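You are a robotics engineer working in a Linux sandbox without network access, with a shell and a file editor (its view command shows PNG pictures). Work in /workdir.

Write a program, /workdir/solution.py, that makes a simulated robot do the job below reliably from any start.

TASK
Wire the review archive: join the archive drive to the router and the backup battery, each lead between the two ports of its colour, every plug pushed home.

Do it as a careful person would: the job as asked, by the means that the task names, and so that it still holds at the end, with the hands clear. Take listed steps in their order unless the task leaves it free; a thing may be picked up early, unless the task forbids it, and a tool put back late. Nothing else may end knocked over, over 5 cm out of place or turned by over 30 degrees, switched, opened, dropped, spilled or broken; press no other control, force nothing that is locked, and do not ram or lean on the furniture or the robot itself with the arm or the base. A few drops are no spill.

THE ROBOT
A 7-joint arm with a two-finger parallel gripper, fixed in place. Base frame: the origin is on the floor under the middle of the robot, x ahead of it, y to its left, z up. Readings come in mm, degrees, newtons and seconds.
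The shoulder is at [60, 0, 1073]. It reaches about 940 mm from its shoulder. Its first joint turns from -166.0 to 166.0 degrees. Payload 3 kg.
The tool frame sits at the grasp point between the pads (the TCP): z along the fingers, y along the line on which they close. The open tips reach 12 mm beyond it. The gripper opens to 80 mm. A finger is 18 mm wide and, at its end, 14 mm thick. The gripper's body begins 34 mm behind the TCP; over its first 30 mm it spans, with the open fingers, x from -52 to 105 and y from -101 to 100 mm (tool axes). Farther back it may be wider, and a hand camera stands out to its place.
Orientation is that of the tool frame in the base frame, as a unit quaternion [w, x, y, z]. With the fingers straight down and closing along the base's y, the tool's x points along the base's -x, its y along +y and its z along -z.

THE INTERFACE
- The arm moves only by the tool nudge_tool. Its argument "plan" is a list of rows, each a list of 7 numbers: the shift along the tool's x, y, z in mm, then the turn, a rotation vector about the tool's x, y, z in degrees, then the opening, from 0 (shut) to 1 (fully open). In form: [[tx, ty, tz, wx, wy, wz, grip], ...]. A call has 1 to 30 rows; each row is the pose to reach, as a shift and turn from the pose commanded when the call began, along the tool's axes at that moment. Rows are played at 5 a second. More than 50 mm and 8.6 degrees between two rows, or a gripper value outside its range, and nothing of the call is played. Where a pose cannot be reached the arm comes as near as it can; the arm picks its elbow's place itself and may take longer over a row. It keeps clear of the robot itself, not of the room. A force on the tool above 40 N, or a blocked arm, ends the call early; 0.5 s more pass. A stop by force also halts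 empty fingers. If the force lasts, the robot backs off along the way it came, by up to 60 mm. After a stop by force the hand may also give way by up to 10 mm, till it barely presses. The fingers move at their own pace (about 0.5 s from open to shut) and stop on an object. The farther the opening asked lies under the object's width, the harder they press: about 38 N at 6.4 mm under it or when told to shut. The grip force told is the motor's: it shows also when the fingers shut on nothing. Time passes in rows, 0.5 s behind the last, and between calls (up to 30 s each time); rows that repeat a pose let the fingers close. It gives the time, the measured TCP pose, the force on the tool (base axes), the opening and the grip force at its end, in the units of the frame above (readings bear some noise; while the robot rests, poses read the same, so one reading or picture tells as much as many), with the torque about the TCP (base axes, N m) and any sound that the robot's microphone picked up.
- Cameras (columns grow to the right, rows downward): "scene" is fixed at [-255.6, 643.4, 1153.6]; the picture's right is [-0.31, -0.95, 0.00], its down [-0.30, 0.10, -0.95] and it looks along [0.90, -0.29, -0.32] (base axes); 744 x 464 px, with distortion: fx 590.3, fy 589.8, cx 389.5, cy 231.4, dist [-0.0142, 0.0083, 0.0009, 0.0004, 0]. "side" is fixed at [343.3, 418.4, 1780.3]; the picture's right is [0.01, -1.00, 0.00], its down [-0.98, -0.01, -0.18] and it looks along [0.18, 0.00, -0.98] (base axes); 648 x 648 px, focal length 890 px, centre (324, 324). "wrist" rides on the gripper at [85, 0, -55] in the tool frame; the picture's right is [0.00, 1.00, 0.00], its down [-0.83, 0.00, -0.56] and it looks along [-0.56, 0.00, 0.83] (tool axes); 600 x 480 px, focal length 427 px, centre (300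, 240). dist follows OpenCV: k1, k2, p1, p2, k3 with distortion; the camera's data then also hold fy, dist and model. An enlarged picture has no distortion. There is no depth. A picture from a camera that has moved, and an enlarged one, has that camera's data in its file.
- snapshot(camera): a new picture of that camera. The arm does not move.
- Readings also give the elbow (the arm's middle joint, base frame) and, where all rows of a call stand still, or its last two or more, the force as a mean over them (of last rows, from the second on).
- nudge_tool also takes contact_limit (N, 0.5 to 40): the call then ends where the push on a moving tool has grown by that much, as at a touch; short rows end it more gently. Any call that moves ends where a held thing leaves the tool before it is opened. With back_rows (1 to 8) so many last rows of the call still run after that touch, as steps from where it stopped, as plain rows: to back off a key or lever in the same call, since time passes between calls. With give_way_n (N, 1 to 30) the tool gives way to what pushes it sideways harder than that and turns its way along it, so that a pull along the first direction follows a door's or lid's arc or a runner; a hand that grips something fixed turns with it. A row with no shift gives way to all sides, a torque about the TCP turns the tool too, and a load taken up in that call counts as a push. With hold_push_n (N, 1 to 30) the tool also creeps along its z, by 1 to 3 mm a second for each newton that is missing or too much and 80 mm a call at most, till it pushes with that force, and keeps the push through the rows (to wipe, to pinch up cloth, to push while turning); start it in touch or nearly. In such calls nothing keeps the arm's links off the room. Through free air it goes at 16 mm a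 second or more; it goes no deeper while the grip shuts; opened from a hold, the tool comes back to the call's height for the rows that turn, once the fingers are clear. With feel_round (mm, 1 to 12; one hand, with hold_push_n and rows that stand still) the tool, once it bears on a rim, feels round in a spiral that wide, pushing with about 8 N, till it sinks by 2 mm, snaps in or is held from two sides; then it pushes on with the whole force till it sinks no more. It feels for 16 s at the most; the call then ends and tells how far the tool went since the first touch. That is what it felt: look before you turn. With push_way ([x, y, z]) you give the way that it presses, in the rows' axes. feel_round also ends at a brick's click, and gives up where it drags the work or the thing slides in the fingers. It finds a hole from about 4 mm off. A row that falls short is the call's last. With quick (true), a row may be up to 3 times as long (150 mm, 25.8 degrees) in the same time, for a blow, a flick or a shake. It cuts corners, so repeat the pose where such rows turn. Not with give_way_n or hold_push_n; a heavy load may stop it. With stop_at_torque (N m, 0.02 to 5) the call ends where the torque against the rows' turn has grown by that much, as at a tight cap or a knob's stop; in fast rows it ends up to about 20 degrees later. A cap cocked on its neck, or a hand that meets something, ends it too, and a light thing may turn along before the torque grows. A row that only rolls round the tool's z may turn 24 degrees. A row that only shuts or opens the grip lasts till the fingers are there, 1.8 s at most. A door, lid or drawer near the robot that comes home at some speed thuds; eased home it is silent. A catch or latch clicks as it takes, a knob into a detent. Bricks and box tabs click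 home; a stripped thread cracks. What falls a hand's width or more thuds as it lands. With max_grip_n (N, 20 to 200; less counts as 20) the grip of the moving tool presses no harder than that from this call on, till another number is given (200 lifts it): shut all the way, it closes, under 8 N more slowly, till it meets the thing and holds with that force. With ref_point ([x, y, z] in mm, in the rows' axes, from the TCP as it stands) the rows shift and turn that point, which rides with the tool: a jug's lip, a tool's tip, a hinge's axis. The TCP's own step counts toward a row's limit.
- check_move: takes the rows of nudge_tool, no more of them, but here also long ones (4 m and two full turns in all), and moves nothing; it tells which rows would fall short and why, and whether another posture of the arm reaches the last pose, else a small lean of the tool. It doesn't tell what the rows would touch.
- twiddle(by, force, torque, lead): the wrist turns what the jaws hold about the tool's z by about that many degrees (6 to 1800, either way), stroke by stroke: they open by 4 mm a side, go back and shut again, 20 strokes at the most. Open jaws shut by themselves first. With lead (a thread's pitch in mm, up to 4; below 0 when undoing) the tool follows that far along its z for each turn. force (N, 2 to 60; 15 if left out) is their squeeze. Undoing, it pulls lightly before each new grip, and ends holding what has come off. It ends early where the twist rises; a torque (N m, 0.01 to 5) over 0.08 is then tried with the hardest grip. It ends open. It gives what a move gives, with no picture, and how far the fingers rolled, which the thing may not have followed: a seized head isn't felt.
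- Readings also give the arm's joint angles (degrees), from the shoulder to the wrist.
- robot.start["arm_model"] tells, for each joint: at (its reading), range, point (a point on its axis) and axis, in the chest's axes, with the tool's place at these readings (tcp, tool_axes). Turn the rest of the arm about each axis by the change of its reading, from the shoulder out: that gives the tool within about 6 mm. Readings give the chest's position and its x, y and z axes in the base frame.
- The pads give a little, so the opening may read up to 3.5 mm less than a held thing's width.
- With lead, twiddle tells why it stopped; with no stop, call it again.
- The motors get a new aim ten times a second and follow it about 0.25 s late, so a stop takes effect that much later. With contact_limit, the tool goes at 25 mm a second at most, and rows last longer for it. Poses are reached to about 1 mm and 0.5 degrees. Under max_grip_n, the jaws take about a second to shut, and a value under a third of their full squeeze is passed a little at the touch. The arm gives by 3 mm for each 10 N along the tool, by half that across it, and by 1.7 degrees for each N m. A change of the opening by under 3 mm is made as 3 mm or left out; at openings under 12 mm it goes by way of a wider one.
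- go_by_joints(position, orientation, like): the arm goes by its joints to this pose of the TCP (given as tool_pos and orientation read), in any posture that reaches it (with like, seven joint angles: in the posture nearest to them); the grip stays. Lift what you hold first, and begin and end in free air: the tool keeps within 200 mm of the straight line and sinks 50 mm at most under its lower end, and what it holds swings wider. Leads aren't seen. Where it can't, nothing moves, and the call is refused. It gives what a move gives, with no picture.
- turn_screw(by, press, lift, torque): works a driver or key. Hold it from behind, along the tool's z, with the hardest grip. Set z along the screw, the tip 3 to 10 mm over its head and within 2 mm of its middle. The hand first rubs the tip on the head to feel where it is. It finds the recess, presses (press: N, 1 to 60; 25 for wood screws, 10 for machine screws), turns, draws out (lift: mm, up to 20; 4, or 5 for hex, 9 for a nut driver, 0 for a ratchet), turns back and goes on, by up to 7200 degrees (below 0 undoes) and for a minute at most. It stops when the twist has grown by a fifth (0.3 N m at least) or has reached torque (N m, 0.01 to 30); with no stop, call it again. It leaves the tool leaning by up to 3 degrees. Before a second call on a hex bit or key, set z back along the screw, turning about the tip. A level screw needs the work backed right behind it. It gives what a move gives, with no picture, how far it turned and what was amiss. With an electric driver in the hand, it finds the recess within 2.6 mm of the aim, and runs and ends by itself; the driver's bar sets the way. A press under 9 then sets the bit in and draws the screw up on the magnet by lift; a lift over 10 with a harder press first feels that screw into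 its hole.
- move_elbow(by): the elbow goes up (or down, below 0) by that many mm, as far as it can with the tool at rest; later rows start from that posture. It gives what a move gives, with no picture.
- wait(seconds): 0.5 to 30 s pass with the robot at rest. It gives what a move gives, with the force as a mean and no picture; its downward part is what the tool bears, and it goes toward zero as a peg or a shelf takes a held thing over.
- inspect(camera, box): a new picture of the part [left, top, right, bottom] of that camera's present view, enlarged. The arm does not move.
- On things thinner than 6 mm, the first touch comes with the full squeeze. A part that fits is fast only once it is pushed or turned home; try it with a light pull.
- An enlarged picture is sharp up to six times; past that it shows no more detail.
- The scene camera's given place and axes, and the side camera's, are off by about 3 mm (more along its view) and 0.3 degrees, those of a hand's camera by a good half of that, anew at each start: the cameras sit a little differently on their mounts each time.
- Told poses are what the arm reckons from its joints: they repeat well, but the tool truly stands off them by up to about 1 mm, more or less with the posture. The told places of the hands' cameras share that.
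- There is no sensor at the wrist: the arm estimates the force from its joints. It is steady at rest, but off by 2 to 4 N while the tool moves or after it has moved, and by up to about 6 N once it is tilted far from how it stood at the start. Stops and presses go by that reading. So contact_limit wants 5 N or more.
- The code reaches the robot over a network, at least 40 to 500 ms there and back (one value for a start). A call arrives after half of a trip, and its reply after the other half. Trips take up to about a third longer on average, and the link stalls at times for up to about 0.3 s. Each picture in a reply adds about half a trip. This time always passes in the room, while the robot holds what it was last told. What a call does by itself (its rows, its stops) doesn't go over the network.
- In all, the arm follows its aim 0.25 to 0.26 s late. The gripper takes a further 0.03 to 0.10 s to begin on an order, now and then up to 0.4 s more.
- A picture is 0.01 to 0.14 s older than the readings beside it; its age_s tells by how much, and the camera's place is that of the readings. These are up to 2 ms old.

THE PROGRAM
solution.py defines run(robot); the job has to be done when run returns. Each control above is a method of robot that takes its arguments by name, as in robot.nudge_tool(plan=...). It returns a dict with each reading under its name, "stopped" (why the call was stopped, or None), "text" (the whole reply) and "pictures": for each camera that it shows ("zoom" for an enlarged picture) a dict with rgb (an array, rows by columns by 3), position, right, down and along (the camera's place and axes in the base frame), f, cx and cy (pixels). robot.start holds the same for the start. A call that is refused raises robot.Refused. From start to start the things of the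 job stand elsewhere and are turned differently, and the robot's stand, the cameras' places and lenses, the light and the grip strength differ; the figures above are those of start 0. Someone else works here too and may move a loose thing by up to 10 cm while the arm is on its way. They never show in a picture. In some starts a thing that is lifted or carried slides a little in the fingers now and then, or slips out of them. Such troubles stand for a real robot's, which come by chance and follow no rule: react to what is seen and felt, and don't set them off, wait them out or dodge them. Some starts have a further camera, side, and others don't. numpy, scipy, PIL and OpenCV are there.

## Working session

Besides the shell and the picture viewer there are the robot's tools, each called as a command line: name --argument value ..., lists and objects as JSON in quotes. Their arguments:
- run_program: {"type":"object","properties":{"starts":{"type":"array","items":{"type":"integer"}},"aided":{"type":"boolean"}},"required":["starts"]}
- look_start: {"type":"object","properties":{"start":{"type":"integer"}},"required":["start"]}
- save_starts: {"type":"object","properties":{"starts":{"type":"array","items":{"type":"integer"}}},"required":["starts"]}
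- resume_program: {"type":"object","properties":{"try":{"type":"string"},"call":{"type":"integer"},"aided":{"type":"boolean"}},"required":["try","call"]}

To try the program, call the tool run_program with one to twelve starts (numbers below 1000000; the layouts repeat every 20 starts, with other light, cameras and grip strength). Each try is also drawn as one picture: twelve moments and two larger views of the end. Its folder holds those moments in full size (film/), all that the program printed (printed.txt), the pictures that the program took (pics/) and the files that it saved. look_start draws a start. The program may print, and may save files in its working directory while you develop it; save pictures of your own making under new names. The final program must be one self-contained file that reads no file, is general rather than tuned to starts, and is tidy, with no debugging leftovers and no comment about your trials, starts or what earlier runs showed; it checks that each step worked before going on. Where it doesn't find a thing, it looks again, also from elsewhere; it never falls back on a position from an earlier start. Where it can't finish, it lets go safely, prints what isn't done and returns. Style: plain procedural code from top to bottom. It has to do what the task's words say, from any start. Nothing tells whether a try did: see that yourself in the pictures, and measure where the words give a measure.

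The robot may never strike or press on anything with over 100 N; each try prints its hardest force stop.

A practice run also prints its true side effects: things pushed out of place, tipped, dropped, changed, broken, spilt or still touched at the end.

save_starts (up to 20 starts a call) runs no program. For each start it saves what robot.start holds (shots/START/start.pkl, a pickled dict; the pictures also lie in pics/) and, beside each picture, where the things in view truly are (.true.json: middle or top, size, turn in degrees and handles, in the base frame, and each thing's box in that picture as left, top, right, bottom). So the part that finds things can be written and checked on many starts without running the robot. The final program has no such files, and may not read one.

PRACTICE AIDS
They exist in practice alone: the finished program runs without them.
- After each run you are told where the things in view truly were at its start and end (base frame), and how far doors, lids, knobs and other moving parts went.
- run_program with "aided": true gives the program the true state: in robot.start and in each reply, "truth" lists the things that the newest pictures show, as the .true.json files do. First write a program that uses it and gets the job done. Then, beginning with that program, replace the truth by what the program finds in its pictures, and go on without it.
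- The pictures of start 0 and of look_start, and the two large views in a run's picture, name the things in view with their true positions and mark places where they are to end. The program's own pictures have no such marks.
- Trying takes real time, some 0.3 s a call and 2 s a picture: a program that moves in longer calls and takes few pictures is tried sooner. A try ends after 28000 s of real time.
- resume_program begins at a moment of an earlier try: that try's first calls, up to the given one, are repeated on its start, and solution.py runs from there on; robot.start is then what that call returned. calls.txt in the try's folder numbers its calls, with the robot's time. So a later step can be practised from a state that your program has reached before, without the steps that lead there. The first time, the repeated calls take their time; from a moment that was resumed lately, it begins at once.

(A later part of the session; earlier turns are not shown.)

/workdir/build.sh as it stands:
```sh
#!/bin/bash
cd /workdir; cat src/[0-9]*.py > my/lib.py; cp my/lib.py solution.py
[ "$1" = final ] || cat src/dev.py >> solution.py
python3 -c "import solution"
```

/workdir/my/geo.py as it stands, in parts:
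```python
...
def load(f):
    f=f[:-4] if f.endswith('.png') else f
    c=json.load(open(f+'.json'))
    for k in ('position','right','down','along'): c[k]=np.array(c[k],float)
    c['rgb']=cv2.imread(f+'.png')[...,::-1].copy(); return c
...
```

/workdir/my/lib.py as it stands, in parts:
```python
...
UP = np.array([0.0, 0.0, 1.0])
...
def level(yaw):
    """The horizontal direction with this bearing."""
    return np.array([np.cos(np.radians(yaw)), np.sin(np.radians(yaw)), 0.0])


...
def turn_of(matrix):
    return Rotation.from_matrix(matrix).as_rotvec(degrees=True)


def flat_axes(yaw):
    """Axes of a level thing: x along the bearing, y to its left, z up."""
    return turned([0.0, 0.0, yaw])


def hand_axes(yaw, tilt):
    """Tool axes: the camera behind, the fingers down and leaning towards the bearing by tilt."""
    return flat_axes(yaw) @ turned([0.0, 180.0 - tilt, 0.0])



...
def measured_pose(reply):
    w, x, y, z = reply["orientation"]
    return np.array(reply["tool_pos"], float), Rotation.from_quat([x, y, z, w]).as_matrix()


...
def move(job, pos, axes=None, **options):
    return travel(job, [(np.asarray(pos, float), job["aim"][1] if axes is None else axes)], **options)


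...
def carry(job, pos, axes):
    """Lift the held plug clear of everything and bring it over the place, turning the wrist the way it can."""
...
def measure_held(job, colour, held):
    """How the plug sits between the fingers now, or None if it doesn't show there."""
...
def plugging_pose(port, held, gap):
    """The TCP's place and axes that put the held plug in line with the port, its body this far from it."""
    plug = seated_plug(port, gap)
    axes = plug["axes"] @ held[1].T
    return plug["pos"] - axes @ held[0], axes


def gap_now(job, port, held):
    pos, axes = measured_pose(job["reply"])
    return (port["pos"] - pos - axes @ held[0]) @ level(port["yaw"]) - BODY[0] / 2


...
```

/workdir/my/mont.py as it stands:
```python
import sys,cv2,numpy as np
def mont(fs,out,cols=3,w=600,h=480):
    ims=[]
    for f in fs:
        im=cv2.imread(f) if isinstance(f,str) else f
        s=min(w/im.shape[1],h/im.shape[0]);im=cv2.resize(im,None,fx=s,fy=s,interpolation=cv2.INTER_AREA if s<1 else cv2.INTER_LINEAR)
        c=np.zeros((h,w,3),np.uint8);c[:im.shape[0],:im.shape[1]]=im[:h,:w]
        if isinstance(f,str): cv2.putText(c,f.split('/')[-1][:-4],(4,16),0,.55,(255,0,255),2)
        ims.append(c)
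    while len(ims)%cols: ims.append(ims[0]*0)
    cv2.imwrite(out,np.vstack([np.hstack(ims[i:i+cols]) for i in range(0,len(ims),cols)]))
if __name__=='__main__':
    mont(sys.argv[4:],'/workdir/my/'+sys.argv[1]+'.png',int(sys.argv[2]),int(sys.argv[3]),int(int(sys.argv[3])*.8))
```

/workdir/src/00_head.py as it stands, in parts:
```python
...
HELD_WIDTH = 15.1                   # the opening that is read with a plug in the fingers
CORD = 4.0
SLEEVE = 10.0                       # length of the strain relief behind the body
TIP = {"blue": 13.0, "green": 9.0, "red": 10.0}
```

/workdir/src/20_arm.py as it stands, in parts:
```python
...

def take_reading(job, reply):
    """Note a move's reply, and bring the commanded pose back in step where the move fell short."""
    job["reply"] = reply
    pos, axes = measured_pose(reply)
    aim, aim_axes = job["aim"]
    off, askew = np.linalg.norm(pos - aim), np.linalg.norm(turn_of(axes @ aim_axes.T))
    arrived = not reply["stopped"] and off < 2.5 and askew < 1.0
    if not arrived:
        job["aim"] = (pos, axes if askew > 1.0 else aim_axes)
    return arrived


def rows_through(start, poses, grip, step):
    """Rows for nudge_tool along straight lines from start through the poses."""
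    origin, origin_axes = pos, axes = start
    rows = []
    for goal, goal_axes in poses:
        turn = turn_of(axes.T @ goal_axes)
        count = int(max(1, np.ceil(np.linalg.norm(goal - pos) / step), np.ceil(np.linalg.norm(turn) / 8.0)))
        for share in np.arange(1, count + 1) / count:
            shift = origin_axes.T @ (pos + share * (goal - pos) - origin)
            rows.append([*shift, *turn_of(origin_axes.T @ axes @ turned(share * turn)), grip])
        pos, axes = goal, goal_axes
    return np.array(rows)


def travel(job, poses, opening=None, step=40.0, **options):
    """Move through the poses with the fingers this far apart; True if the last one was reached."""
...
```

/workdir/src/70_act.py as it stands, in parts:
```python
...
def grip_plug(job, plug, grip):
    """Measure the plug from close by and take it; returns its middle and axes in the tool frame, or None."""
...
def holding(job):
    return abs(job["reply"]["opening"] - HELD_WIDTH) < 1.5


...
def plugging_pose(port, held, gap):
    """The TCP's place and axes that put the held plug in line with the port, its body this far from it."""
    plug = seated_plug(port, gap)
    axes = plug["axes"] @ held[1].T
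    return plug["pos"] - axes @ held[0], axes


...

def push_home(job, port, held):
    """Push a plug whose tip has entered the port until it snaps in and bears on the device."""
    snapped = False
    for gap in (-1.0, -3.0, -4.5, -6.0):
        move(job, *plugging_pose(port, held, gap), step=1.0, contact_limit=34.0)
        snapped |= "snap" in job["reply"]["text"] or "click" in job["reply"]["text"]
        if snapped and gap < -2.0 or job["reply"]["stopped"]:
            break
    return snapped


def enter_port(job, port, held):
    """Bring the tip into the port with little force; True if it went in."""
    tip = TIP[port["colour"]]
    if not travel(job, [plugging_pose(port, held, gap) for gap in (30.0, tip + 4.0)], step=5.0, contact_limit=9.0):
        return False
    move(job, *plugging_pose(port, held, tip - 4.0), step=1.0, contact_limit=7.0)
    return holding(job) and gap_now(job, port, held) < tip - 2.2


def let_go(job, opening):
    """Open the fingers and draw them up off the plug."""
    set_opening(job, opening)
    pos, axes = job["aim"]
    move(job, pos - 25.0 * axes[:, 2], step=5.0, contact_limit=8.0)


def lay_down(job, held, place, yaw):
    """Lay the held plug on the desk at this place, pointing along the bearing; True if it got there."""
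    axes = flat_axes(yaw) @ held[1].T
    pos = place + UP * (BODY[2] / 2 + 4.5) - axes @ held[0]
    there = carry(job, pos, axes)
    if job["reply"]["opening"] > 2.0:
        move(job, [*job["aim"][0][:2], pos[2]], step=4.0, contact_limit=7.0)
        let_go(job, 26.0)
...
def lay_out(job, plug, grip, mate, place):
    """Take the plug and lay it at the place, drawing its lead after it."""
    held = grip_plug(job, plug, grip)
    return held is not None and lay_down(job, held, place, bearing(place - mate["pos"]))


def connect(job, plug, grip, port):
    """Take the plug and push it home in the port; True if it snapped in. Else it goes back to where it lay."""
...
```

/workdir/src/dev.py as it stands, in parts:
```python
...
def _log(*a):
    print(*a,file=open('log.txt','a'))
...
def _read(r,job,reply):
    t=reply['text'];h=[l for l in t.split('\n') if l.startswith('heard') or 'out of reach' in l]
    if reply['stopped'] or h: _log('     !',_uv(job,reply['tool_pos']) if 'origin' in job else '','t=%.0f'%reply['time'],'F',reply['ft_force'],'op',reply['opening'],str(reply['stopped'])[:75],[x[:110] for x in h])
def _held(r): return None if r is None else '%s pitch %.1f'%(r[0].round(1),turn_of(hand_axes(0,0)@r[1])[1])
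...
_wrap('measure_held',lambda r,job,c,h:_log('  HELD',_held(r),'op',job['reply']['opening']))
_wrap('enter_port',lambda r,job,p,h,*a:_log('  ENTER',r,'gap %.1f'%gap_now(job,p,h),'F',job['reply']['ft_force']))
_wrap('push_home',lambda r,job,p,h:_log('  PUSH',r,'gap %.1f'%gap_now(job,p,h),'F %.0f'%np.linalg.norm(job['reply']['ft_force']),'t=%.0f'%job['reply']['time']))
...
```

```bash
cd /workdir && cat runs/013_start5/log.txt | cut -c1-420
```

```text
dz 0 dy 0 gap 7.3 off [-20.33   0.58   0.94] [0.8, -2.3, -0.5] time: 375.9
tool_pos: [619.5, 450.9, 796.8]
orientation: [0.11, -0.371, 0.921, 0.047]
ft_force: [0.8, -2.3, -0.5]
mean force: [-4.54, -5.79, 0.88]
ft_torque: [0.2, 0.02, -0.13]
opening: 15.0
grip_force: 36.4
joint angles: [48.6, 47.0, -10.3, 95.7, 19.6, 25.2, -18.4]
elbow: [260.1, 205.0, 1229.0]
joints allow a turn about the tool's z of: [160.0, -230.0]
the tool went since the first touch: [-0.2, 1.3, 0.2]
chest position: [0.0, -0.0, 1073.2]
chest axes: [[1.0, 0.0, 0.0], [0.0, 1.0, 0.0], [0.0, 0.0, 1.0]]
stopped in row 10: it sank and bears again, or is held from two sides; the commanded pose 
     fit 1 [0.6 0.4 0.2] [-0.  -1.2 -0.4] 0.88
  HELD [-1.9  0.4  8.1] pitch 13.0 op 15.0
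     truth [-1.9  0.4  8.3] tilt 89 [781.0, 794.0] hand tilt 14.2
dz -1.5 dy 0 gap 5.8 off [-18.83   0.01   1.37] [2.2, -1.1, -0.7] time: 391.1
tool_pos: [621.0, 450.8, 797.1]
orientation: [0.103, -0.383, 0.917, 0.048]
ft_force: [2.2, -1.1, -0.7]
mean force: [-5.02, -5.72, 0.97]
ft_torque: [-0.05, 0.07, -0.22]
opening: 15.0
grip_force: 35.7
joint angles: [47.4, 47.1, -9.3, 94.9, 18.3, 26.4, -19.1]
elbow: [263.9, 202.1, 1228.3]
joints allow a turn about the tool's z of: [160.0, -230.0]
the tool went since the first touch: [2.8, 1.9, 3.1]
chest position: [0.1, -0.0, 1073.2]
chest axes: [[1.0, 0.0, 0.0], [0.0, 1.0, 0.0], [0.0, 0.0, 1.0]]
stopped in row 10: it sank and bears again, or is held from two sides; the commanded pose
     fit 1 [ 0.1 -0.   0.5] [ 0.3 -4.6  0.1] 0.90
  HELD [-2.2  0.4  7.6] pitch 8.4 op 15.0
     truth [-1.4 -0.1  8.6] tilt 88 [779.0, 794.0] hand tilt 12.9
dz 0 dy -2 gap 6.8 off [-19.81  -0.03   3.14] [-1.2, -1.0, 0.5] time: 405.7
tool_pos: [620.7, 450.4, 798.7]
orientation: [0.062, -0.386, 0.92, 0.035]
ft_force: [-1.2, -1.0, 0.5]
mean force: [-5.77, -5.12, 0.76]
ft_torque: [-0.04, -0.13, -0.08]
opening: 15.0
grip_force: 36.0
joint angles: [47.3, 48.1, -9.9, 91.0, 15.9, 34.3, -17.0]
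elbow: [266.9, 202.9, 1223.9]
joints allow a turn about the tool's z of: [150.0, -230.0]
the tool went since the first touch: [0.3, 3.0, 4.2]
chest position: [-0.1, -0.0, 1073.2]
chest axes: [[1.0, 0.0, 0.0001], [0.0, 1.0, 0.0], [-0.0001, 0.0, 1.0]]
stopped in row 10: it sank and bears again, or is held from two sides; the comman
     fit 1 [-0.1 -0.4  2.2] [ -0.1 -11.2  -0.9] 0.90
  HELD [-2.4  0.   5.4] pitch -2.8 op 15.0
     truth [-2.2 -0.7  7.9] tilt 84 [778.0, 795.0] hand tilt 8.5
dz 3 dy 0 gap 5.9 off [-18.92  -0.34   9.46] [-0.1, -1.4, 0.1] time: 423.7
tool_pos: [622.0, 452.0, 803.3]
orientation: [-0.027, -0.387, 0.922, -0.009]
ft_force: [-0.1, -1.4, 0.1]
mean force: [-4.73, -4.85, 1.05]
ft_torque: [-0.01, 0.11, -0.22]
opening: 15.0
grip_force: 35.2
joint angles: [47.3, 52.8, -11.3, 78.2, 11.2, 53.4, -12.3]
elbow: [276.0, 209.9, 1200.1]
joints allow a turn about the tool's z of: [150.0, -220.0]
the tool went since the first touch: [1.5, 1.3, 6.4]
chest position: [0.0, -0.0, 1073.2]
chest axes: [[1.0, 0.0, 0.0], [0.0, 1.0, 0.0], [0.0, 0.0, 1.0]]
stopped in row 10: it sank and bears again, or is held from two sides; the commanded p
     fit 1 [-3.   0.4  3.4] [ -0.  -27.1   0. ] 0.59
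  HELD [0.8 0.4 2.2] pitch -29.9 op 15.0
     truth [-1.5 -0.6  8. ] tilt 73 [772.0, 798.0] hand tilt 3.2
     ! (0,32,58) t=430 F [1.3, 0.2, 0.0] op 15.0 stopped in row 5: the force on the tool passed its limit at 44 N (the readi []
dz 1 dy 2.5 gap 6.1 off [-19.11  -0.36  17.59] [-1.7, -2.2, 0.4] time: 439.1
tool_pos: [624.6, 453.9, 807.8]
orientation: [-0.128, -0.379, 0.916, -0.034]
ft_force: [-1.7, -2.2, 0.4]
mean force: [-4.46, -4.71, 1.16]
ft_torque: [0.04, -0.05, -0.07]
opening: 15.0
grip_force: 36.1
joint angles: [44.3, 63.0, -10.0, 56.5, 9.5, 76.5, -9.9]
elbow: [298.1, 212.1, 1144.0]
joints allow a turn about the tool's z of: [140.0, -210.0]
the tool went since the first touch: [5.2, 4.2, 9.3]
chest position: [-0.1, -0.0, 1073.2]
chest axes: [[1.0, 0.0, 0.0001], [0.0, 1.0, 0.0001], [-0.0001, -0.0001, 1.0]]
stops so far: 1, the hardest at 44 N
stopped in row 10: it sank and bears
     ! (1,31,67) t=443 F [-2.5, -1.3, 4.8] op 15.0 stopped in row 4: the force on the tool passed its limit at 62 N (the readi ['out of reach, approached as far as the arm can: row 4 (row 4: the arm is stretched; short by 3.0 mm and 2.0 de']
```

```bash
cd /workdir && p=runs/013_start5/pics; python3 my/mont.py m 3 520 $(ls $p/*zoom.png | tail -5) runs/011_start5/pics/231_zoom.png
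```

```text
(no output)
```

View /workdir/my/m.png

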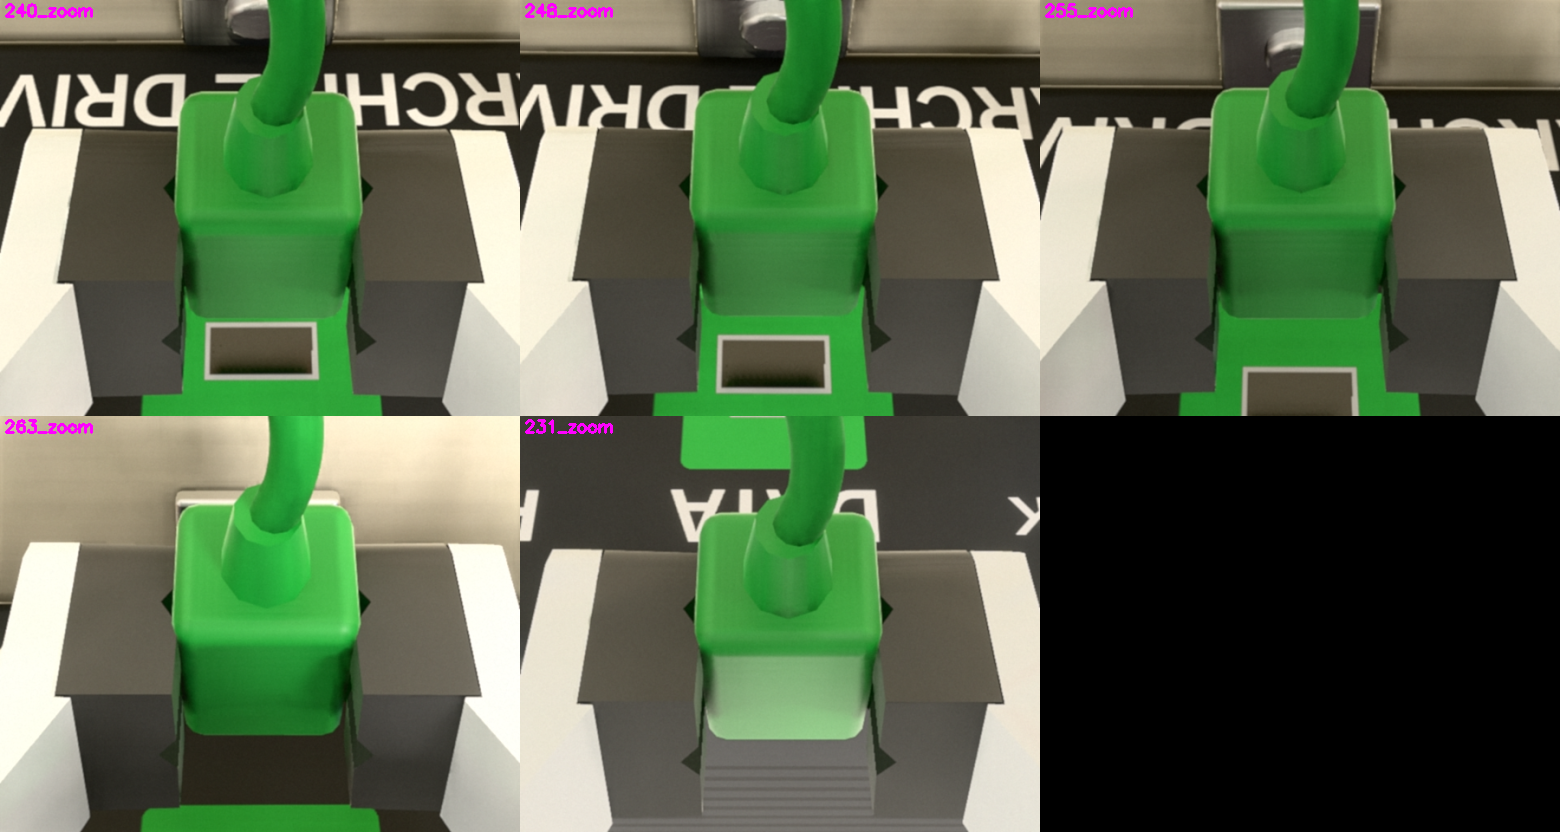

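```bash
cd /workdir && cat > src/x_probe.py <<'EOF'

def _load(robot,f):
    job=_pk.load(open(f,'rb')); job['robot']=robot; job['reply']=robot.start; job['aim']=measured_pose(robot.start); job['grip']=0.0; job['tries']=Counter()
    return job
def run(robot):
    job=_load(robot,'/workdir/runs/011_start5/map07.pkl')
    port=[p for p in job['ports'] if p['colour']=='green'][0]
    held=(np.array([-1.3,0,8.1]),hand_axes(0,14.2).T)
    def say(tag,r):
        pos,axes=measured_pose(r)
        _log(tag,'t',r['time'],'gap %.1f'%gap_now(job,port,held),'off',((pos+axes@held[0]-port['pos'])@flat_axes(port['yaw'])).round(2)[1:],(np.array(r['ft_force'])@flat_axes(port['yaw'])).round(1),[l for l in r['text'].split('\n') if l.startswith(('heard','stopped','the tool went','mean'))])
    for dz,dy,N in ((0,0,12),(-1.5,0,12),(0,-2,30),(3,0,30),(1,2.5,12)):
        p={**port,'pos':port['pos']+UP*dz+level(port['yaw']+90)*dy}
        move(job,*plugging_pose(p,held,12),step=4)
        way=job['aim'][1].T@level(port['yaw'])
        r=robot.nudge_tool(plan=[[0,0,0,0,0,0,0]]*3,hold_push_n=N,feel_round=4,push_way=way.tolist())
        job['aim']=(measured_pose(r)[0],job['aim'][1]);job['reply']=r
        say(f'FEEL {dz} {dy} {N}',r)
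        for k in range(12):
            if gap_now(job,port,held)<0.5 and N==30: break
            move(job,job['aim'][0]+level(port['yaw'])*1.5,step=1.5)
            say('   push',job['reply'])
            if 'snap' in job['reply']['text'] or job['reply']['stopped']: break
        move(job,job['aim'][0]-level(port['yaw'])*24,step=2)
        say('   out',job['reply'])
        h=measure_held(job,'green',held) if carry(job,*plugging_pose(port,held,33)) else None
EOF
cat my/lib.py src/dev.py src/x_probe.py > solution.py
```

```text
(no output)
```

resume_program --try "011_start5" --call 197

```text
start 5: the program ran to its end; ended at 482 s after 60 calls; force stops 2, the hardest at 41 N; side effects: ar green lead a is still touched; picture: runs/014_start5/film.png
truly, at the start (base frame, mm): blue lead middle [470.0, 457.0, 743.0]; blue plug middle [323.0, 547.0, 746.0], turned 59.0 degrees; blue plug middle [618.0, 368.0, 746.0], turned -121.0 degrees; green lead middle [576.0, 291.0, 743.0]; green plug middle [451.0, 435.0, 746.0], turned 41.0 degrees; green plug middle [699.0, 146.0, 746.0], turned -139.0 degrees; red lead middle [403.0, 425.0, 743.0]; red plug middle [261.0, 553.0, 746.0], turned 47.0 degrees; red plug middle [542.0, 295.0, 746.0], turned -133.0 degrees; medium star middle [363.0, 712.0, 779.0], turned -45.0 degrees; large star middle [319.0, 756.0, 790.0], turned -45.0 degrees
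truly, at the end (base frame, mm): blue lead middle [482.0, 475.0, 771.0]; blue plug middle [508.0, 579.0, 788.0], turned -45.0 degrees; blue plug middle [586.0, 501.0, 788.0], turned -45.0 degrees; green lead middle [608.0, 284.0, 779.0]; green plug middle [604.0, 433.0, 846.0], turned -45.0 degrees; green plug middle [718.0, 146.0, 746.0], turned -131.0 degrees; red lead middle [401.0, 407.0, 743.0]; red plug middle [271.0, 546.0, 746.0], turned 43.0 degrees; red plug middle [531.0, 268.0, 746.0], turned -136.0 degrees; medium star middle [363.0, 712.0, 779.0], turned -45.0 degrees; large star middle [319.0, 756.0, 790.0], turned -45.0 degrees
```

```bash
cd /workdir && grep -v '^     !' runs/014_start5/log.txt | cut -c1-330
```

```text
FEEL 0 0 12 t 376.0 gap 7.3 off [0.58 0.94] [-0.6 -2.3 -0.4] ['mean force: [-4.38, -5.94, 0.82]', 'the tool went since the first touch: [-0.3, 1.4, 0.2]', 'stopped in row 3: it sank and bears again, or is held from two sides; the commanded pose is now the measured one']
   push t 376.8 gap 7.3 off [0.71 1.03] [-4.  -3.2  0.6] []
   push t 377.6 gap 7.3 off [0.67 1.02] [-10.5  -2.3   2.5] []
   push t 378.5 gap 6.4 off [0.59 0.82] [-12.9  -1.7   2.2] []
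   push t 379.3 gap 5.4 off [0.44 0.81] [-14.5  -1.2   2.5] []
   push t 380.1 gap 4.6 off [0.8  1.11] [-16.8  -2.    3.1] []
   push t 381.0 gap 1.4 off [0.52 0.62] [-11.7  -0.9   1.5] ['heard: snap']
   out t 384.0 gap 22.0 off [0.17 0.64] [-0.4 -1.2 -0.1] ['heard: pop']
     fit 1 [ 0.3 -0.3  0.4] [-0.4 -0.  -2.7] 0.86
  HELD [-1.7 -0.3  7.8] pitch 14.2 op 15.0
FEEL -1.5 0 12 t 400.6 gap 6.0 off [0.01 0.44] [ 0.1 -0.5 -0.7] ['mean force: [-5.25, -6.6, 0.93]', 'the tool went since the first touch: [1.8, 1.3, 0.4]', 'stopped in row 3: it sank and bears again, or is held from two sides; the commanded pose is now the measured one']
   push t 401.4 gap 6.0 off [0.   0.43] [-6.9  0.2  1.7] []
   push t 402.3 gap 6.0 off [0.08 0.52] [-10.8  -0.8   2.9] []
   push t 403.1 gap 5.1 off [-0.35  0.62] [-15.1   0.    5.3] []
   push t 403.9 gap 5.0 off [-0.4   0.62] [-18.1   0.3   6.4] []
   push t 404.8 gap 1.6 off [-0.14  0.52] [-12.7  -1.7   3.9] ['heard: snap']
   out t 407.8 gap 22.0 off [-0.61  0.14] [-0.1 -1.3 -0.8] ['heard: pop']
     fit 1 [ 0.3 -0.  -0.2] [-0.1 -1.1 -0.8] 0.88
  HELD [-1.5 -0.   8.3] pitch 13.1 op 15.0
FEEL 0 -2 30 t 420.9 gap 0.9 off [0.22 0.56] [-1.6 -0.8 -1.3] ['mean force: [-5.64, -7.52, 2.03]', 'the tool went since the first touch: [5.1, 7.8, 1.2]', 'heard: snap', 'stopped in row 3: it sank and bears again, or is held from two sides; the commanded pose is now the measured one']
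   push t 421.7 gap 0.9 off [0.23 0.56] [-9.1  0.4  2.4] []
   push t 422.5 gap 0.9 off [0.23 0.55] [-13.2  -0.3   3.5] []
   push t 423.4 gap 0.9 off [0.22 0.54] [-20.6   0.7   5.4] []
   push t 424.2 gap 0.9 off [0.22 0.54] [-23.8   1.2   6.3] []
   push t 425.0 gap 0.9 off [0.16 0.54] [-30.3   0.7   6.4] []
   push t 425.9 gap 0.9 off [0.16 0.53] [-33.8   1.2   8.5] []
   push t 426.9 gap 0.8 off [0.17 0.42] [-7.3 -0.1  2.3] ['stopped in row 1: the force on the tool passed its limit at 41 N (the readings are from after the stop); the commanded pose is now the measured one']
   out t 429.9 gap 24.1 off [-0.37  0.12] [ 1.3 -1.2 -0.3] ['heard: pop']
     fit 1 [ 0.2 -0.1  0.3] [ 0.1 -2.9 -0.9] 0.88
  HELD [-1.6 -0.1  7.9] pitch 11.3 op 15.0
FEEL 3 0 30 t 443.2 gap 1.0 off [-0.17  0.9 ] [-2.  -1.  -1.6] ['mean force: [-6.64, -7.73, -0.53]', 'the tool went since the first touch: [5.1, 4.9, 0.4]', 'heard: snap', 'stopped in row 3: it sank and bears again, or is held from two sides; the commanded pose is now the measured one']
   push t 444.1 gap 1.0 off [-0.17  0.9 ] [-9.2  0.3  1.3] []
   push t 444.9 gap 1.0 off [-0.17  1.  ] [-13.1  -0.6   2.3] []
   push t 445.7 gap 1.0 off [-0.17  1.  ] [-21.1   0.7   6.1] []
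   push t 446.6 gap 1.0 off [-0.18  1.  ] [-24.3   1.2   6.7] []
   push t 447.4 gap 1.1 off [-0.17  0.99] [-31.2   0.8   8.4] []
   push t 448.2 gap 1.0 off [-0.25  0.88] [-34.2   1.3   9.6] []
   push t 449.2 gap 0.9 off [-0.22  0.77] [-6.3 -0.1  2. ] ['stopped in row 1: the force on the tool passed its limit at 41 N (the readings are from after the stop); the commanded pose is now the measured one']
   out t 452.3 gap 23.5 off [-0.47  0.17] [ 1.3 -0.1 -1.3] ['heard: pop']
     fit 1 [ 0.  -0.3  0.3] [-0.3 -1.8 -1.1] 0.88
  HELD [-1.4 -0.3  7.8] pitch 12.4 op 15.0
FEEL 1 2.5 12 t 471.0 gap 6.0 off [ 0.25 -0.17] [-0.4 -2.1 -0.3] ['mean force: [-4.38, -7.04, 1.25]', 'the tool went since the first touch: [4.2, 1.0, -0.4]', 'stopped in row 3: it sank and bears again, or is held from two sides; the commanded pose is now the measured one']
   push t 471.8 gap 5.9 off [ 0.31 -0.07] [-6.4 -2.2  0.9] []
   push t 472.6 gap 5.9 off [ 0.32 -0.07] [-10.8  -1.9   2.5] []
   push t 473.5 gap 5.0 off [0.46 0.12] [-13.6  -0.9   3.2] []
   push t 474.3 gap 4.9 off [0.53 0.11] [-16.5  -0.6   4.1] []
   push t 475.2 gap 1.9 off [ 0.37 -0.07] [-13.3  -2.1   3. ] ['heard: snap']
   out t 478.2 gap 21.6 off [ 0.9  -0.56] [-0.1 -1.3  0. ] ['heard: pop']
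     fit 1 [ 0.5 -0.3  0.2] [-0.2 -1.9 -0.9] 0.88
  HELD [-1.8 -0.3  8. ] pitch 12.3 op 15.0
```

```bash
cd /workdir && python3 - <<'EOF'
import re
s=open('src/70_act.py').read()
a=s.index('def push_home'); b=s.index('def let_go')
s=s[:a]+'''def enter_port(job, port, held):
    """Set the tip on the port and feel round until it sinks in; True if it did."""
    tip = TIP[port["colour"]]
    if not travel(job, [plugging_pose(port, held, gap) for gap in (30.0, tip + 3.0)], step=5.0, contact_limit=9.0):
        return False
    way = job["aim"][1].T @ level(port["yaw"])
    take_reading(job, job["robot"].nudge_tool(plan=[[0.0] * 7] * 3, hold_push_n=28.0, feel_round=4.0,
                                              push_way=way.tolist()))
    return holding(job) and gap_now(job, port, held) < tip - 1.5


def push_home(job, port, held):
    """Push a plug that has entered the port straight on until it bears on the device; True if it is home."""
    snapped = "snap" in job["reply"]["text"]
    for _ in range(1 if snapped else 6):
        stopped = not move(job, job["aim"][0] + (4.0 if snapped else 3.0) * level(port["yaw"]), step=1.0)
        snapped |= "snap" in job["reply"]["text"]
        if stopped or snapped and gap_now(job, port, held) < SEATED:
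            break
    return gap_now(job, port, held) < SEATED


'''+s[b:]
s=s.replace('''    held = grip_plug(job, plug, grip)
    if held is None:
        return False
    for _ in range(3):
        seen = measure_held(job, plug["colour"], held) if''','''    held = gripped = grip_plug(job, plug, grip)
    if held is None:
        return False
    for _ in range(3):
        seen = measure_held(job, plug["colour"], gripped) if''')
open('src/70_act.py','w').write(s)
s=open('src/00_head.py').read()
s=s.replace('CORD = 4.0\n','SEATED = 2.5                        # a plug that seems nearer to its device than this is home\nCORD = 4.0\n')
open('src/00_head.py','w').write(s)
EOF
sed -n '/^def travel/,/^def move/p' src/20_arm.py
```

```text
def travel(job, poses, opening=None, step=40.0, **options):
    """Move through the poses with the fingers this far apart; True if the last one was reached."""
    if opening is not None:
        job["grip"] = opening / 80.0
    origin, origin_axes = job["aim"]
    rows = rows_through(job["aim"], poses, job["grip"], step)
    stops = [(origin + origin_axes @ row[:3], origin_axes @ turned(row[3:6])) for row in rows]
    for first in range(0, len(stops), 20):
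        part = stops[first:first + 20]
        plan = rows_through(job["aim"], part, job["grip"], 49.0)
        reply = job["robot"].nudge_tool(plan=plan[:30].tolist(), **options)
        job["aim"] = part[-1]
        if not take_reading(job, reply) and (reply["stopped"] or "out of reach" in reply["text"]):
            return False
    return True


def move(job, pos, axes=None, **options):
```

```bash
cd /workdir && python3 - <<'EOF'
s=open('src/20_arm.py').read()
a=s.index('def take_reading'); b=s.index('def rows_through')
s=s[:a]+'''def take_reading(job, reply):
    """Note a move's reply; True if it ran to its end. Else the pose reached is the commanded one from now on."""
    job["reply"] = reply
    pos, axes = measured_pose(reply)
    aim, aim_axes = job["aim"]
    if not reply["stopped"] and "out of reach" not in reply["text"] and np.linalg.norm(pos - aim) < 20.0:
        return True
    job["aim"] = (pos, axes if np.linalg.norm(turn_of(axes @ aim_axes.T)) > 1.0 else aim_axes)
    return False


'''+s[b:]
s=s.replace('''        if not take_reading(job, reply) and (reply["stopped"] or "out of reach" in reply["text"]):''','''        if not take_reading(job, reply):''')
open('src/20_arm.py','w').write(s)
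s=open('src/70_act.py').read()
s=s.replace('''            break
    return gap_now(job, port, held) < SEATED
''','''            break
    gap = gap_now(job, port, held)
    move(job, job["reply"]["tool_pos"], step=3.0)
    return gap < SEATED
''')
open('src/70_act.py','w').write(s)
s=open('src/dev.py').read()
s=s.replace("str(reply['stopped'])[:75]","str(reply['stopped'])[:60]")
s=s.replace("_log('  ENTER',r,'gap %.1f'%gap_now(job,p,h),'F',job['reply']['ft_force'])","_log('  ENTER',r,'gap %.1f'%gap_now(job,p,h),'off',((job['aim'][0]+job['aim'][1]@h[0]-p['pos'])@flat_axes(p['yaw']))[1:].round(1))")
open('src/dev.py','w').write(s)
EOF
./build.sh
```

```text
(no output)
```

run_program --starts '[5,1,0,2]'

```text
start 5: the program ran to its end; ended at 581 s after 292 calls; force stops 0; side effects: none; picture: runs/015_start5/film.png
truly, at the start (base frame, mm): blue lead middle [470.0, 457.0, 743.0]; blue plug middle [323.0, 547.0, 746.0], turned 59.0 degrees; blue plug middle [618.0, 368.0, 746.0], turned -121.0 degrees; green lead middle [576.0, 291.0, 743.0]; green plug middle [451.0, 435.0, 746.0], turned 41.0 degrees; green plug middle [699.0, 146.0, 746.0], turned -139.0 degrees; red lead middle [403.0, 425.0, 743.0]; red plug middle [261.0, 553.0, 746.0], turned 47.0 degrees; red plug middle [542.0, 295.0, 746.0], turned -133.0 degrees; medium star middle [363.0, 712.0, 779.0], turned -45.0 degrees; large star middle [319.0, 756.0, 790.0], turned -45.0 degrees
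truly, at the end (base frame, mm): blue lead middle [482.0, 474.0, 773.0]; blue plug middle [508.0, 579.0, 789.0], turned -45.0 degrees; blue plug middle [586.0, 500.0, 788.0], turned -44.0 degrees; green lead middle [622.0, 329.0, 766.0]; green plug middle [627.0, 456.0, 788.0], turned -44.0 degrees; green plug middle [747.0, 336.0, 789.0], turned -45.0 degrees; red lead middle [667.0, 285.0, 769.0]; red plug middle [669.0, 415.0, 789.0], turned -45.0 degrees; red plug middle [796.0, 287.0, 788.0], turned -44.0 degrees; medium star middle [363.0, 712.0, 779.0], turned -45.0 degrees; large star middle [319.0, 756.0, 790.0], turned -45.0 degrees

start 1: the program ran to its end; ended at 526 s after 278 calls; force stops 0; side effects: none; picture: runs/015_start1/film.png
truly, at the start (base frame, mm): blue lead middle [454.0, 488.0, 743.0]; blue plug middle [347.0, 623.0, 746.0], turned 39.0 degrees; blue plug middle [562.0, 353.0, 746.0], turned -141.0 degrees; green lead middle [498.0, 366.0, 743.0]; green plug middle [352.0, 489.0, 746.0], turned 49.0 degrees; green plug middle [641.0, 240.0, 746.0], turned -131.0 degrees; red lead middle [347.0, 388.0, 743.0]; red plug middle [215.0, 526.0, 746.0], turned 43.0 degrees; red plug middle [476.0, 247.0, 746.0], turned -137.0 degrees; medium star middle [292.0, 712.0, 779.0], turned -45.0 degrees; large star middle [248.0, 756.0, 790.0], turned -45.0 degrees
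truly, at the end (base frame, mm): blue lead middle [411.0, 475.0, 772.0]; blue plug middle [437.0, 579.0, 788.0], turned -45.0 degrees; blue plug middle [515.0, 501.0, 788.0], turned -45.0 degrees; green lead middle [552.0, 329.0, 765.0]; green plug middle [556.0, 457.0, 788.0], turned -45.0 degrees; green plug middle [676.0, 336.0, 788.0], turned -44.0 degrees; red lead middle [596.0, 285.0, 768.0]; red plug middle [599.0, 415.0, 788.0], turned -45.0 degrees; red plug middle [726.0, 287.0, 788.0], turned -45.0 degrees; medium star middle [292.0, 712.0, 779.0], turned -45.0 degrees; large star middle [248.0, 756.0, 790.0], turned -45.0 degrees

start 0: the program ran to its end; ended at 691 s after 310 calls; force stops 0; side effects: none; picture: runs/015_start0/film.png
truly, at the start (base frame, mm): blue lead middle [477.0, 531.0, 743.0]; blue plug middle [382.0, 676.0, 746.0], turned 34.0 degrees; blue plug middle [573.0, 388.0, 746.0], turned -146.0 degrees; green lead middle [688.0, 326.0, 743.0]; green plug middle [564.0, 472.0, 746.0], turned 40.0 degrees; green plug middle [809.0, 180.0, 746.0], turned -140.0 degrees; red lead middle [440.0, 383.0, 743.0]; red plug middle [300.0, 513.0, 746.0], turned 47.0 degrees; red plug middle [577.0, 251.0, 746.0], turned -133.0 degrees; medium star middle [328.0, 747.0, 779.0], turned -45.0 degrees
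truly, at the end (base frame, mm): blue lead middle [446.0, 510.0, 773.0]; blue plug middle [472.0, 614.0, 789.0], turned -45.0 degrees; blue plug middle [550.0, 536.0, 788.0], turned -45.0 degrees; green lead middle [587.0, 365.0, 766.0]; green plug middle [591.0, 492.0, 788.0], turned -44.0 degrees; green plug middle [711.0, 372.0, 789.0], turned -45.0 degrees; red lead middle [632.0, 320.0, 769.0]; red plug middle [634.0, 450.0, 789.0], turned -45.0 degrees; red plug middle [761.0, 322.0, 788.0], turned -44.0 degrees; medium star middle [328.0, 747.0, 779.0], turned -45.0 degrees; large star middle [284.0, 791.0, 790.0], turned -45.0 degrees

start 2: the program ran to its end; ended at 760 s after 315 calls; force stops 0; side effects: none; picture: runs/015_start2/film.png
truly, at the start (base frame, mm): blue lead middle [273.0, 490.0, 743.0]; blue plug middle [134.0, 593.0, 746.0], turned 54.0 degrees; blue plug middle [412.0, 388.0, 747.0], turned -126.0 degrees; green lead middle [411.0, 358.0, 743.0]; green plug middle [300.0, 513.0, 746.0], turned 35.0 degrees; green plug middle [519.0, 201.0, 746.0], turned -145.0 degrees; red lead middle [228.0, 346.0, 743.0]; red plug middle [87.0, 475.0, 746.0], turned 47.0 degrees; red plug middle [366.0, 215.0, 746.0], turned -133.0 degrees; medium star middle [151.0, 712.0, 779.0], turned -45.0 degrees; large star middle [107.0, 756.0, 790.0], turned -45.0 degrees
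truly, at the end (base frame, mm): blue lead middle [269.0, 475.0, 772.0]; blue plug middle [296.0, 579.0, 788.0], turned -45.0 degrees; blue plug middle [374.0, 501.0, 788.0], turned -45.0 degrees; green lead middle [409.0, 330.0, 766.0]; green plug middle [415.0, 457.0, 788.0], turned -45.0 degrees; green plug middle [534.0, 336.0, 789.0], turned -45.0 degrees; red lead middle [454.0, 285.0, 769.0]; red plug middle [457.0, 415.0, 789.0], turned -45.0 degrees; red plug middle [584.0, 287.0, 788.0], turned -45.0 degrees; medium star middle [151.0, 712.0, 779.0], turned -45.0 degrees; large star middle [107.0, 756.0, 790.0], turned -45.0 degrees
```

```bash
cd /workdir && cp solution.py my/v1.py; for s in 0 2; do echo == $s; grep -v 'fit [12]\|HELD\|mount\|it sank' runs/015_start$s/log.txt | cut -c1-200; done; grep -h ENTER runs/015_start[15]/log.txt
```

```text
== 0
MAP 1 t=54 b(-275,33,6)78 b(57,100,6)-101 g(-3,48,6)82 g(373,81,6)-93 r(-218,205,6)90 r(160,195,6)-89 | in: 
     ! (-199,110,16) t=64 F [0.2, 0.9, 1.1] op 3.6 stopped in row 9: the force on the tool changed by as much a []
MAP 2 t=84 b(57,99,6)-101 b(-274,33,6)78 g(374,81,6)-93 g(-3,48,6)82 r(159,194,6)-85 r(-219,204,6)90 | in: 
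  GRIP r(159,194,6)-85 [15.0, 2.2, 5.0, 34.0] op 15.2 [-2.4 -0.  10.4] pitch 15.0
  LAY (169,215,0) -91 True
MAP 3 t=137 b(-274,32,6)78 b(57,99,6)-101 g(373,81,6)-93 g(-3,48,6)86 r(171,215,6)-89 r(-208,203,6)86 | in: 
  SWEEP (-161,39,15) tilt 26 to (-161,140,15) True
MAP 4 t=178 b(-275,109,6)66 b(51,103,6)-73 g(373,81,6)-93 g(-3,48,6)82 r(170,215,6)-89 r(-208,203,6)86 | in: 
  SWEEP (-267,84,16) tilt 8 to (-267,109,16) True
MAP 5 t=213 b(-280,127,6)78 b(51,103,6)-73 g(374,81,6)-93 g(-4,47,6)86 r(171,215,6)-89 r(-209,202,6)86 | in: 
  GRIP b(-280,127,6)78 [15.0, 2.2, 5.0, 34.0] op 15.2 [-2.4 -0.  10.4] pitch 15.0
  LAY (-410,160,0) 97 True
MAP 6 t=269 b(-410,158,6)90 b(-74,122,6)-81 g(374,80,6)-93 g(-4,48,6)82 r(170,215,6)-89 r(-208,203,6)86 | in: 
  SWEEP (40,39,15) tilt 21 to (40,138,15) True
MAP 7 t=308 b(-409,158,6)90 b(-73,122,6)-81 g(371,82,6)-81 g(-3,145,6)90 r(171,215,6)-89 r(-208,202,6)86 | in: 
  GRIP b(-73,122,6)-81 [15.0, 2.2, 5.0, 34.0] op 15.2 [-2.4 -0.  10.4] pitch 15.0
  ENTER True gap 0.4 off [0.1 1. ]
  PUSH True gap 0.3 F 1 t=347
MAP 8 t=367 b(-305,164,6)86 g(370,82,6)-81 g(-2,146,6)90 r(170,215,6)-89 r(-208,202,6)82 | in: b1.0
  GRIP b(-305,164,6)86 [15.0, 2.2, 5.0, 34.0] op 15.2 [-2.4 -0.  10.3] pitch 15.0
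  ENTER True gap 1.3 off [-0.1  0.9]
  PUSH True gap 1.1 F 3 t=410
MAP 9 t=429 g(-2,146,6)90 g(370,82,6)-81 r(171,215,6)-89 r(-208,202,6)86 | in: b0.5 b0.9
  GRIP g(-2,146,6)90 [15.0, 2.2, 5.0, 34.0] op 15.2 [-2.4 -0.  10.3] pitch 15.0
  ENTER True gap 0.0 off [0.3 0.8]
  PUSH True gap 0.0 F 4 t=469
MAP 10 t=489 g(292,110,6)-69 r(171,215,6)-89 r(-208,203,6)86 | in: b-1.4 b0.7 g0.9
  GRIP g(292,110,6)-69 [15.0, 2.2, 5.0, 34.0] op 15.2 [-2.4 -0.  10.5] pitch 15.0
  ENTER True gap 0.1 off [-0.3  0.8]
  PUSH True gap 0.1 F 2 t=531
MAP 11 t=550 r(170,215,6)-89 r(-207,202,6)86 | in: b2.1 b0.5 g1.1 g-1.4
  GRIP r(170,215,6)-89 [15.0, 2.2, 5.0, 34.0] op 15.2 [-2.4  0.  10.4] pitch 15.0
  ENTER True gap 4.9 off [-0.7  1.9]
     ! (240,17,59) t=605 F [-21.4, -11.4, 5.5] op 15.2 None ['heard: snap']
  PUSH True gap 1.1 F 2 t=606
MAP 12 t=626 r(-38,207,6)98 | in: b-2.0 b1.1 g1.3 g-1.5 r0.7
  GRIP r(-38,207,6)98 [15.0, 2.2, 5.0, 34.0] op 15.2 [-2.4  0.  10.4] pitch 15.0
  ENTER True gap 0.4 off [-0.1  0.7]
  PUSH True gap 0.5 F 2 t=671
MAP 13 t=690  | in: b1.8 b1.1 g1.0 r0.7 g1.1 r1.7
== 2
MAP 1 t=62 b(-291,116,6)98 b(43,65,6)-81 g(-119,55,6)78 g(254,121,6)-101 r(-243,233,6)90 r(135,220,6)-89 | in: 
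     ! (0,140,16) t=74 F [-2.8, -0.1, 3.5] op 4.7 stopped in row 8: the force on the tool changed by as much a []
MAP 2 t=95 b(-292,115,6)98 b(44,64,6)-81 g(255,121,6)-101 g(-119,55,6)78 r(-243,232,6)90 r(136,219,6)-89 | in: 
  GRIP g(255,121,6)-101 [15.0, 2.2, 5.0, 34.0] op 15.2 [-2.5 -0.  10. ] pitch 15.0
  LAY (410,155,0) -100 True
MAP 3 t=157 b(-242,113,6)90 b(92,82,6)-77 g(415,155,6)-89 g(50,79,6)66 r(-243,232,6)90 r(136,219,6)-85 | in: 
  SWEEP (-233,93,16) tilt 8 to (-233,124,16) True
MAP 4 t=194 b(-241,142,6)98 b(93,82,6)-77 g(416,156,6)-89 g(50,79,6)66 r(136,219,6)-85 r(-243,231,6)90 | in: 
  GRIP b(-241,142,6)98 [15.0, 2.2, 5.0, 34.0] op 15.2 [-2.4  0.  10.4] pitch 15.0
  LAY (-410,159,0) 98 True
MAP 5 t=256 b(-410,160,6)98 b(-76,102,6)-77 g(302,147,6)-93 g(-77,121,6)86 r(135,219,6)-85 r(-242,233,6)90 | in: 
  GRIP g(302,147,6)-93 [15.0, 2.2, 5.0, 34.0] op 15.2 [-2.4 -0.  10.4] pitch 15.0
  LAY (410,155,0) -93 True
MAP 6 t=315 b(-410,160,6)98 b(-76,102,6)-77 g(30,127,6)86 g(409,154,6)-93 r(-243,232,6)90 r(136,219,6)-85 | in: 
  SWEEP (-85,80,16) tilt 8 to (-85,105,16) True
MAP 7 t=352 b(-409,159,6)98 b(-73,121,6)-89 g(408,154,6)-89 g(30,127,6)86 r(136,219,6)-89 r(-243,231,6)90 | in: 
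  GRIP b(-73,121,6)-89 [15.0, 2.2, 5.0, 34.0] op 14.8 [-2.4 -0.  10.4] pitch 15.0
  ENTER True gap 0.7 off [-0.8  0.6]
  PUSH True gap 0.6 F 5 t=395
MAP 8 t=419 b(-307,163,6)86 g(30,127,6)86 g(408,154,6)-93 r(136,219,6)-89 r(-243,232,6)90 | in: b1.1
  GRIP b(-307,163,6)86 [15.0, 2.2, 5.0, 34.0] op 15.2 [-2.4  0.  10.3] pitch 15.0
  ENTER True gap 0.7 off [-0.7  1.3]
  PUSH True gap 0.7 F 4 t=465
MAP 9 t=486 g(409,153,6)-89 g(30,128,6)86 r(136,219,6)-89 r(-243,232,6)90 | in: b1.1 b1.6
  GRIP g(30,128,6)86 [15.0, 2.2, 5.0, 34.0] op 15.2 [-2.4 -0.  10.3] pitch 15.0
  ENTER True gap -0.2 off [-0.6  0.6]
  PUSH True gap -0.3 F 6 t=529
MAP 10 t=550 g(290,165,6)-81 r(-243,232,6)90 r(136,219,6)-85 | in: b0.5 b1.5 g0.7
  GRIP g(290,165,6)-81 [15.0, 2.2, 5.0, 34.0] op 15.2 [-2.4  0.  10.5] pitch 15.0
  ENTER True gap 1.2 off [-0.8  1.3]
  PUSH True gap 1.3 F 2 t=600
MAP 11 t=621 r(-243,232,6)94 r(136,219,6)-85 | in: b0.2 b1.4 g0.7 g-1.8
  GRIP r(136,219,6)-85 [15.0, 2.2, 5.0, 34.0] op 15.2 [-2.4 -0.  10.3] pitch 15.0
  ENTER True gap 1.2 off [-0.1  1.3]
  PUSH True gap 1.2 F 6 t=669
MAP 12 t=690 r(-32,222,6)98 | in: b0.8 b1.2 g1.0 g-0.7 r1.9
  GRIP r(-32,222,6)98 [15.0, 2.2, 5.0, 34.0] op 15.2 [-2.4  0.  10.3] pitch 15.0
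  ENTER True gap 0.9 off [-1.   0.5]
  PUSH True gap 1.0 F 3 t=738
MAP 13 t=759  | in: b0.6 b1.8 g0.5 r0.8 g1.9 r1.5
  ENTER True gap -0.1 off [0.  1.2]
  ENTER True gap 0.5 off [-0.5  1.6]
  ENTER True gap -0.5 off [0.1 1.1]
  ENTER True gap -0.5 off [-0.6  1.7]
  ENTER True gap -0.6 off [-0.3  1.1]
  ENTER True gap 0.1 off [-0.1  1.3]
  ENTER True gap 0.4 off [-1.1  0.8]
  ENTER True gap 0.4 off [1.  0.8]
  ENTER True gap 4.8 off [1.1 1. ]
  ENTER True gap -0.1 off [-0.2  0.9]
  ENTER True gap -0.5 off [-0.5  1. ]
  ENTER True gap 1.2 off [-0.  1.]
```

View /workdir/runs/015_start2/film.png

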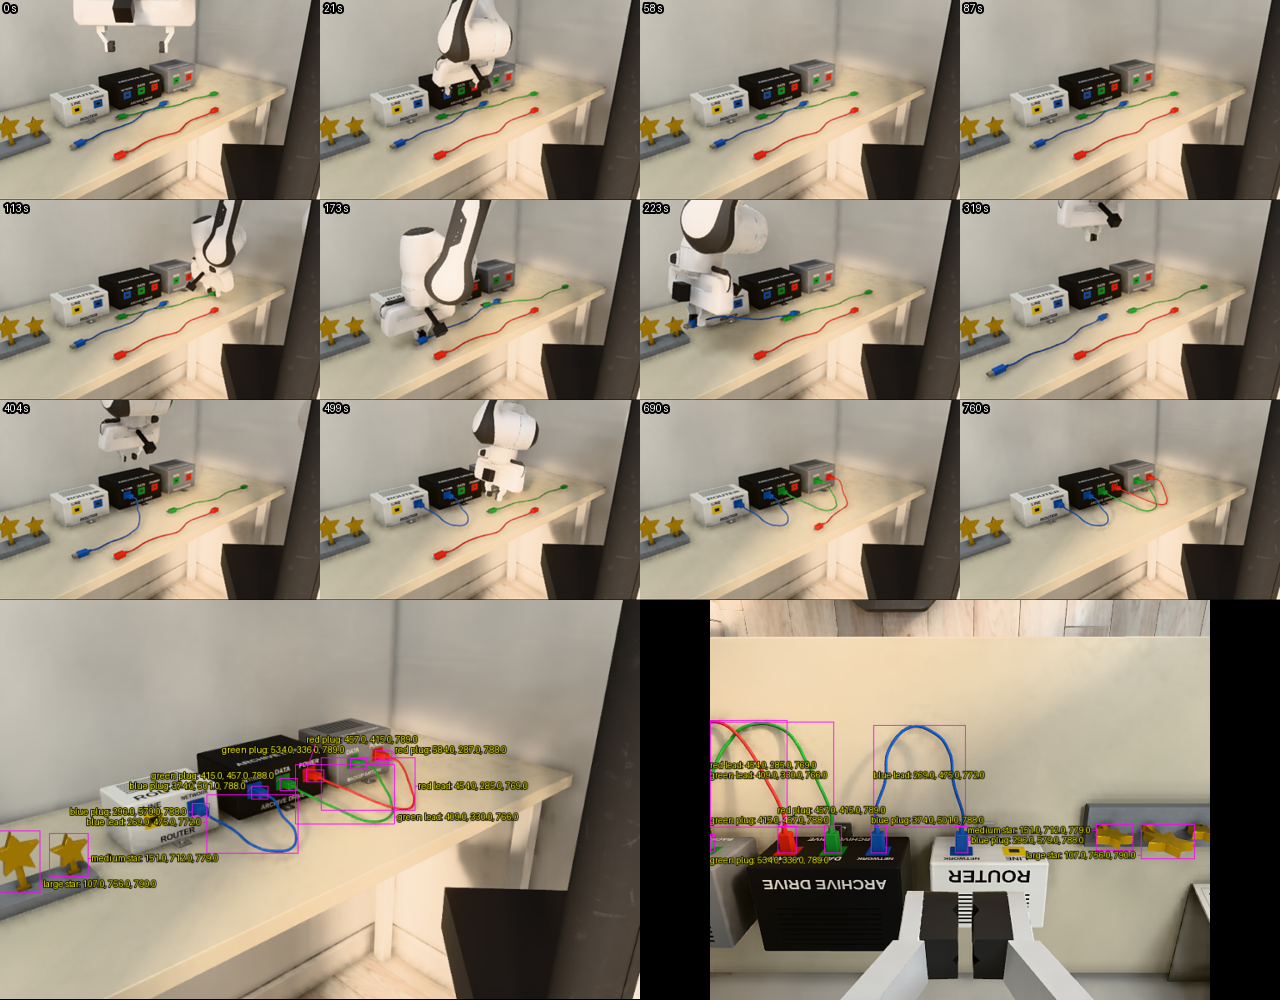

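```bash
cd /workdir && python3 - <<'EOF'
s=open('src/70_act.py').read()
s=s.replace('''    return plug["pos"] - axes @ held[0], axes
''','''    return plug["pos"] + UP * TIP_DROP - axes @ held[0], axes
''')
open('src/70_act.py','w').write(s)
s=open('src/00_head.py').read()
s=s.replace('CORD = 4.0\n',"TIP_DROP = 1.0                      # a held plug's tip rides this far under the measured line of its body\nCORD = 4.0\n")
open('src/00_head.py','w').write(s)
EOF
./build.sh
cat > my/sum.py <<'EOF'
import sys,glob,re
for d in sorted(glob.glob('/workdir/runs/%s_start*'%sys.argv[1]),key=lambda d:int(d.split('start')[-1])):
    L=open(d+'/log.txt').read().split('\n')
    seq=''
    for l in L:
        t=l.strip()
        if t.startswith('SWEEP'): seq+='s' if t.endswith('True') else 'S!'
        elif t.startswith('GRIP'): seq+=' '+t[5]+('' if not t.endswith('None') else 'G!')
        elif t.startswith('LAY'): seq+='l' if t.endswith('True') else 'L!'
        elif t.startswith('HELD None'): seq+='H!'
        elif t.startswith('ENTER False'): seq+='E!'
        elif t.startswith('PUSH'): seq+='+' if 'True' in t else 'P!'
        elif t.startswith('LIFT'): seq+='LIFT!'
        elif t.startswith('!'):
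            for w in ('thud','pop','passed its limit','out of reach','leaves','left the'):
                if w in t: seq+='<%s>'%w
        elif t.startswith('#'): seq+='<%s>'%t[1:].split()[0]
    last=[l for l in L if l.startswith('MAP')]
    print(d.split('start')[-1].rjust(4),seq,'||',last[-1][4:] if last else '',open(d+'/printed.txt').read().strip().replace('\n',' ')[:200])
EOF
python3 my/sum.py 015
```

```text
   0  rlss bls b+ b+ g+ g+ r+ r+ || 13 t=690  | in: b1.8 b1.1 g1.0 r0.7 g1.1 r1.7 
   1  gls bl b+ b+ g+ g+ r+ r+ || 11 t=525  | in: b-2.2 b1.0 g1.0 r0.5 g0.8 r0.1 
   2  gls bl gls b+ b+ g+ g+ r+ r+ || 13 t=759  | in: b0.6 b1.8 g0.5 r0.8 g1.9 r1.5 
   5  rl gl bl b+ b+ g+ g+ r+ r+ || 11 t=580  | in: b-0.6 b1.5 g1.1 r0.5 g-1.3 r0.4 
```

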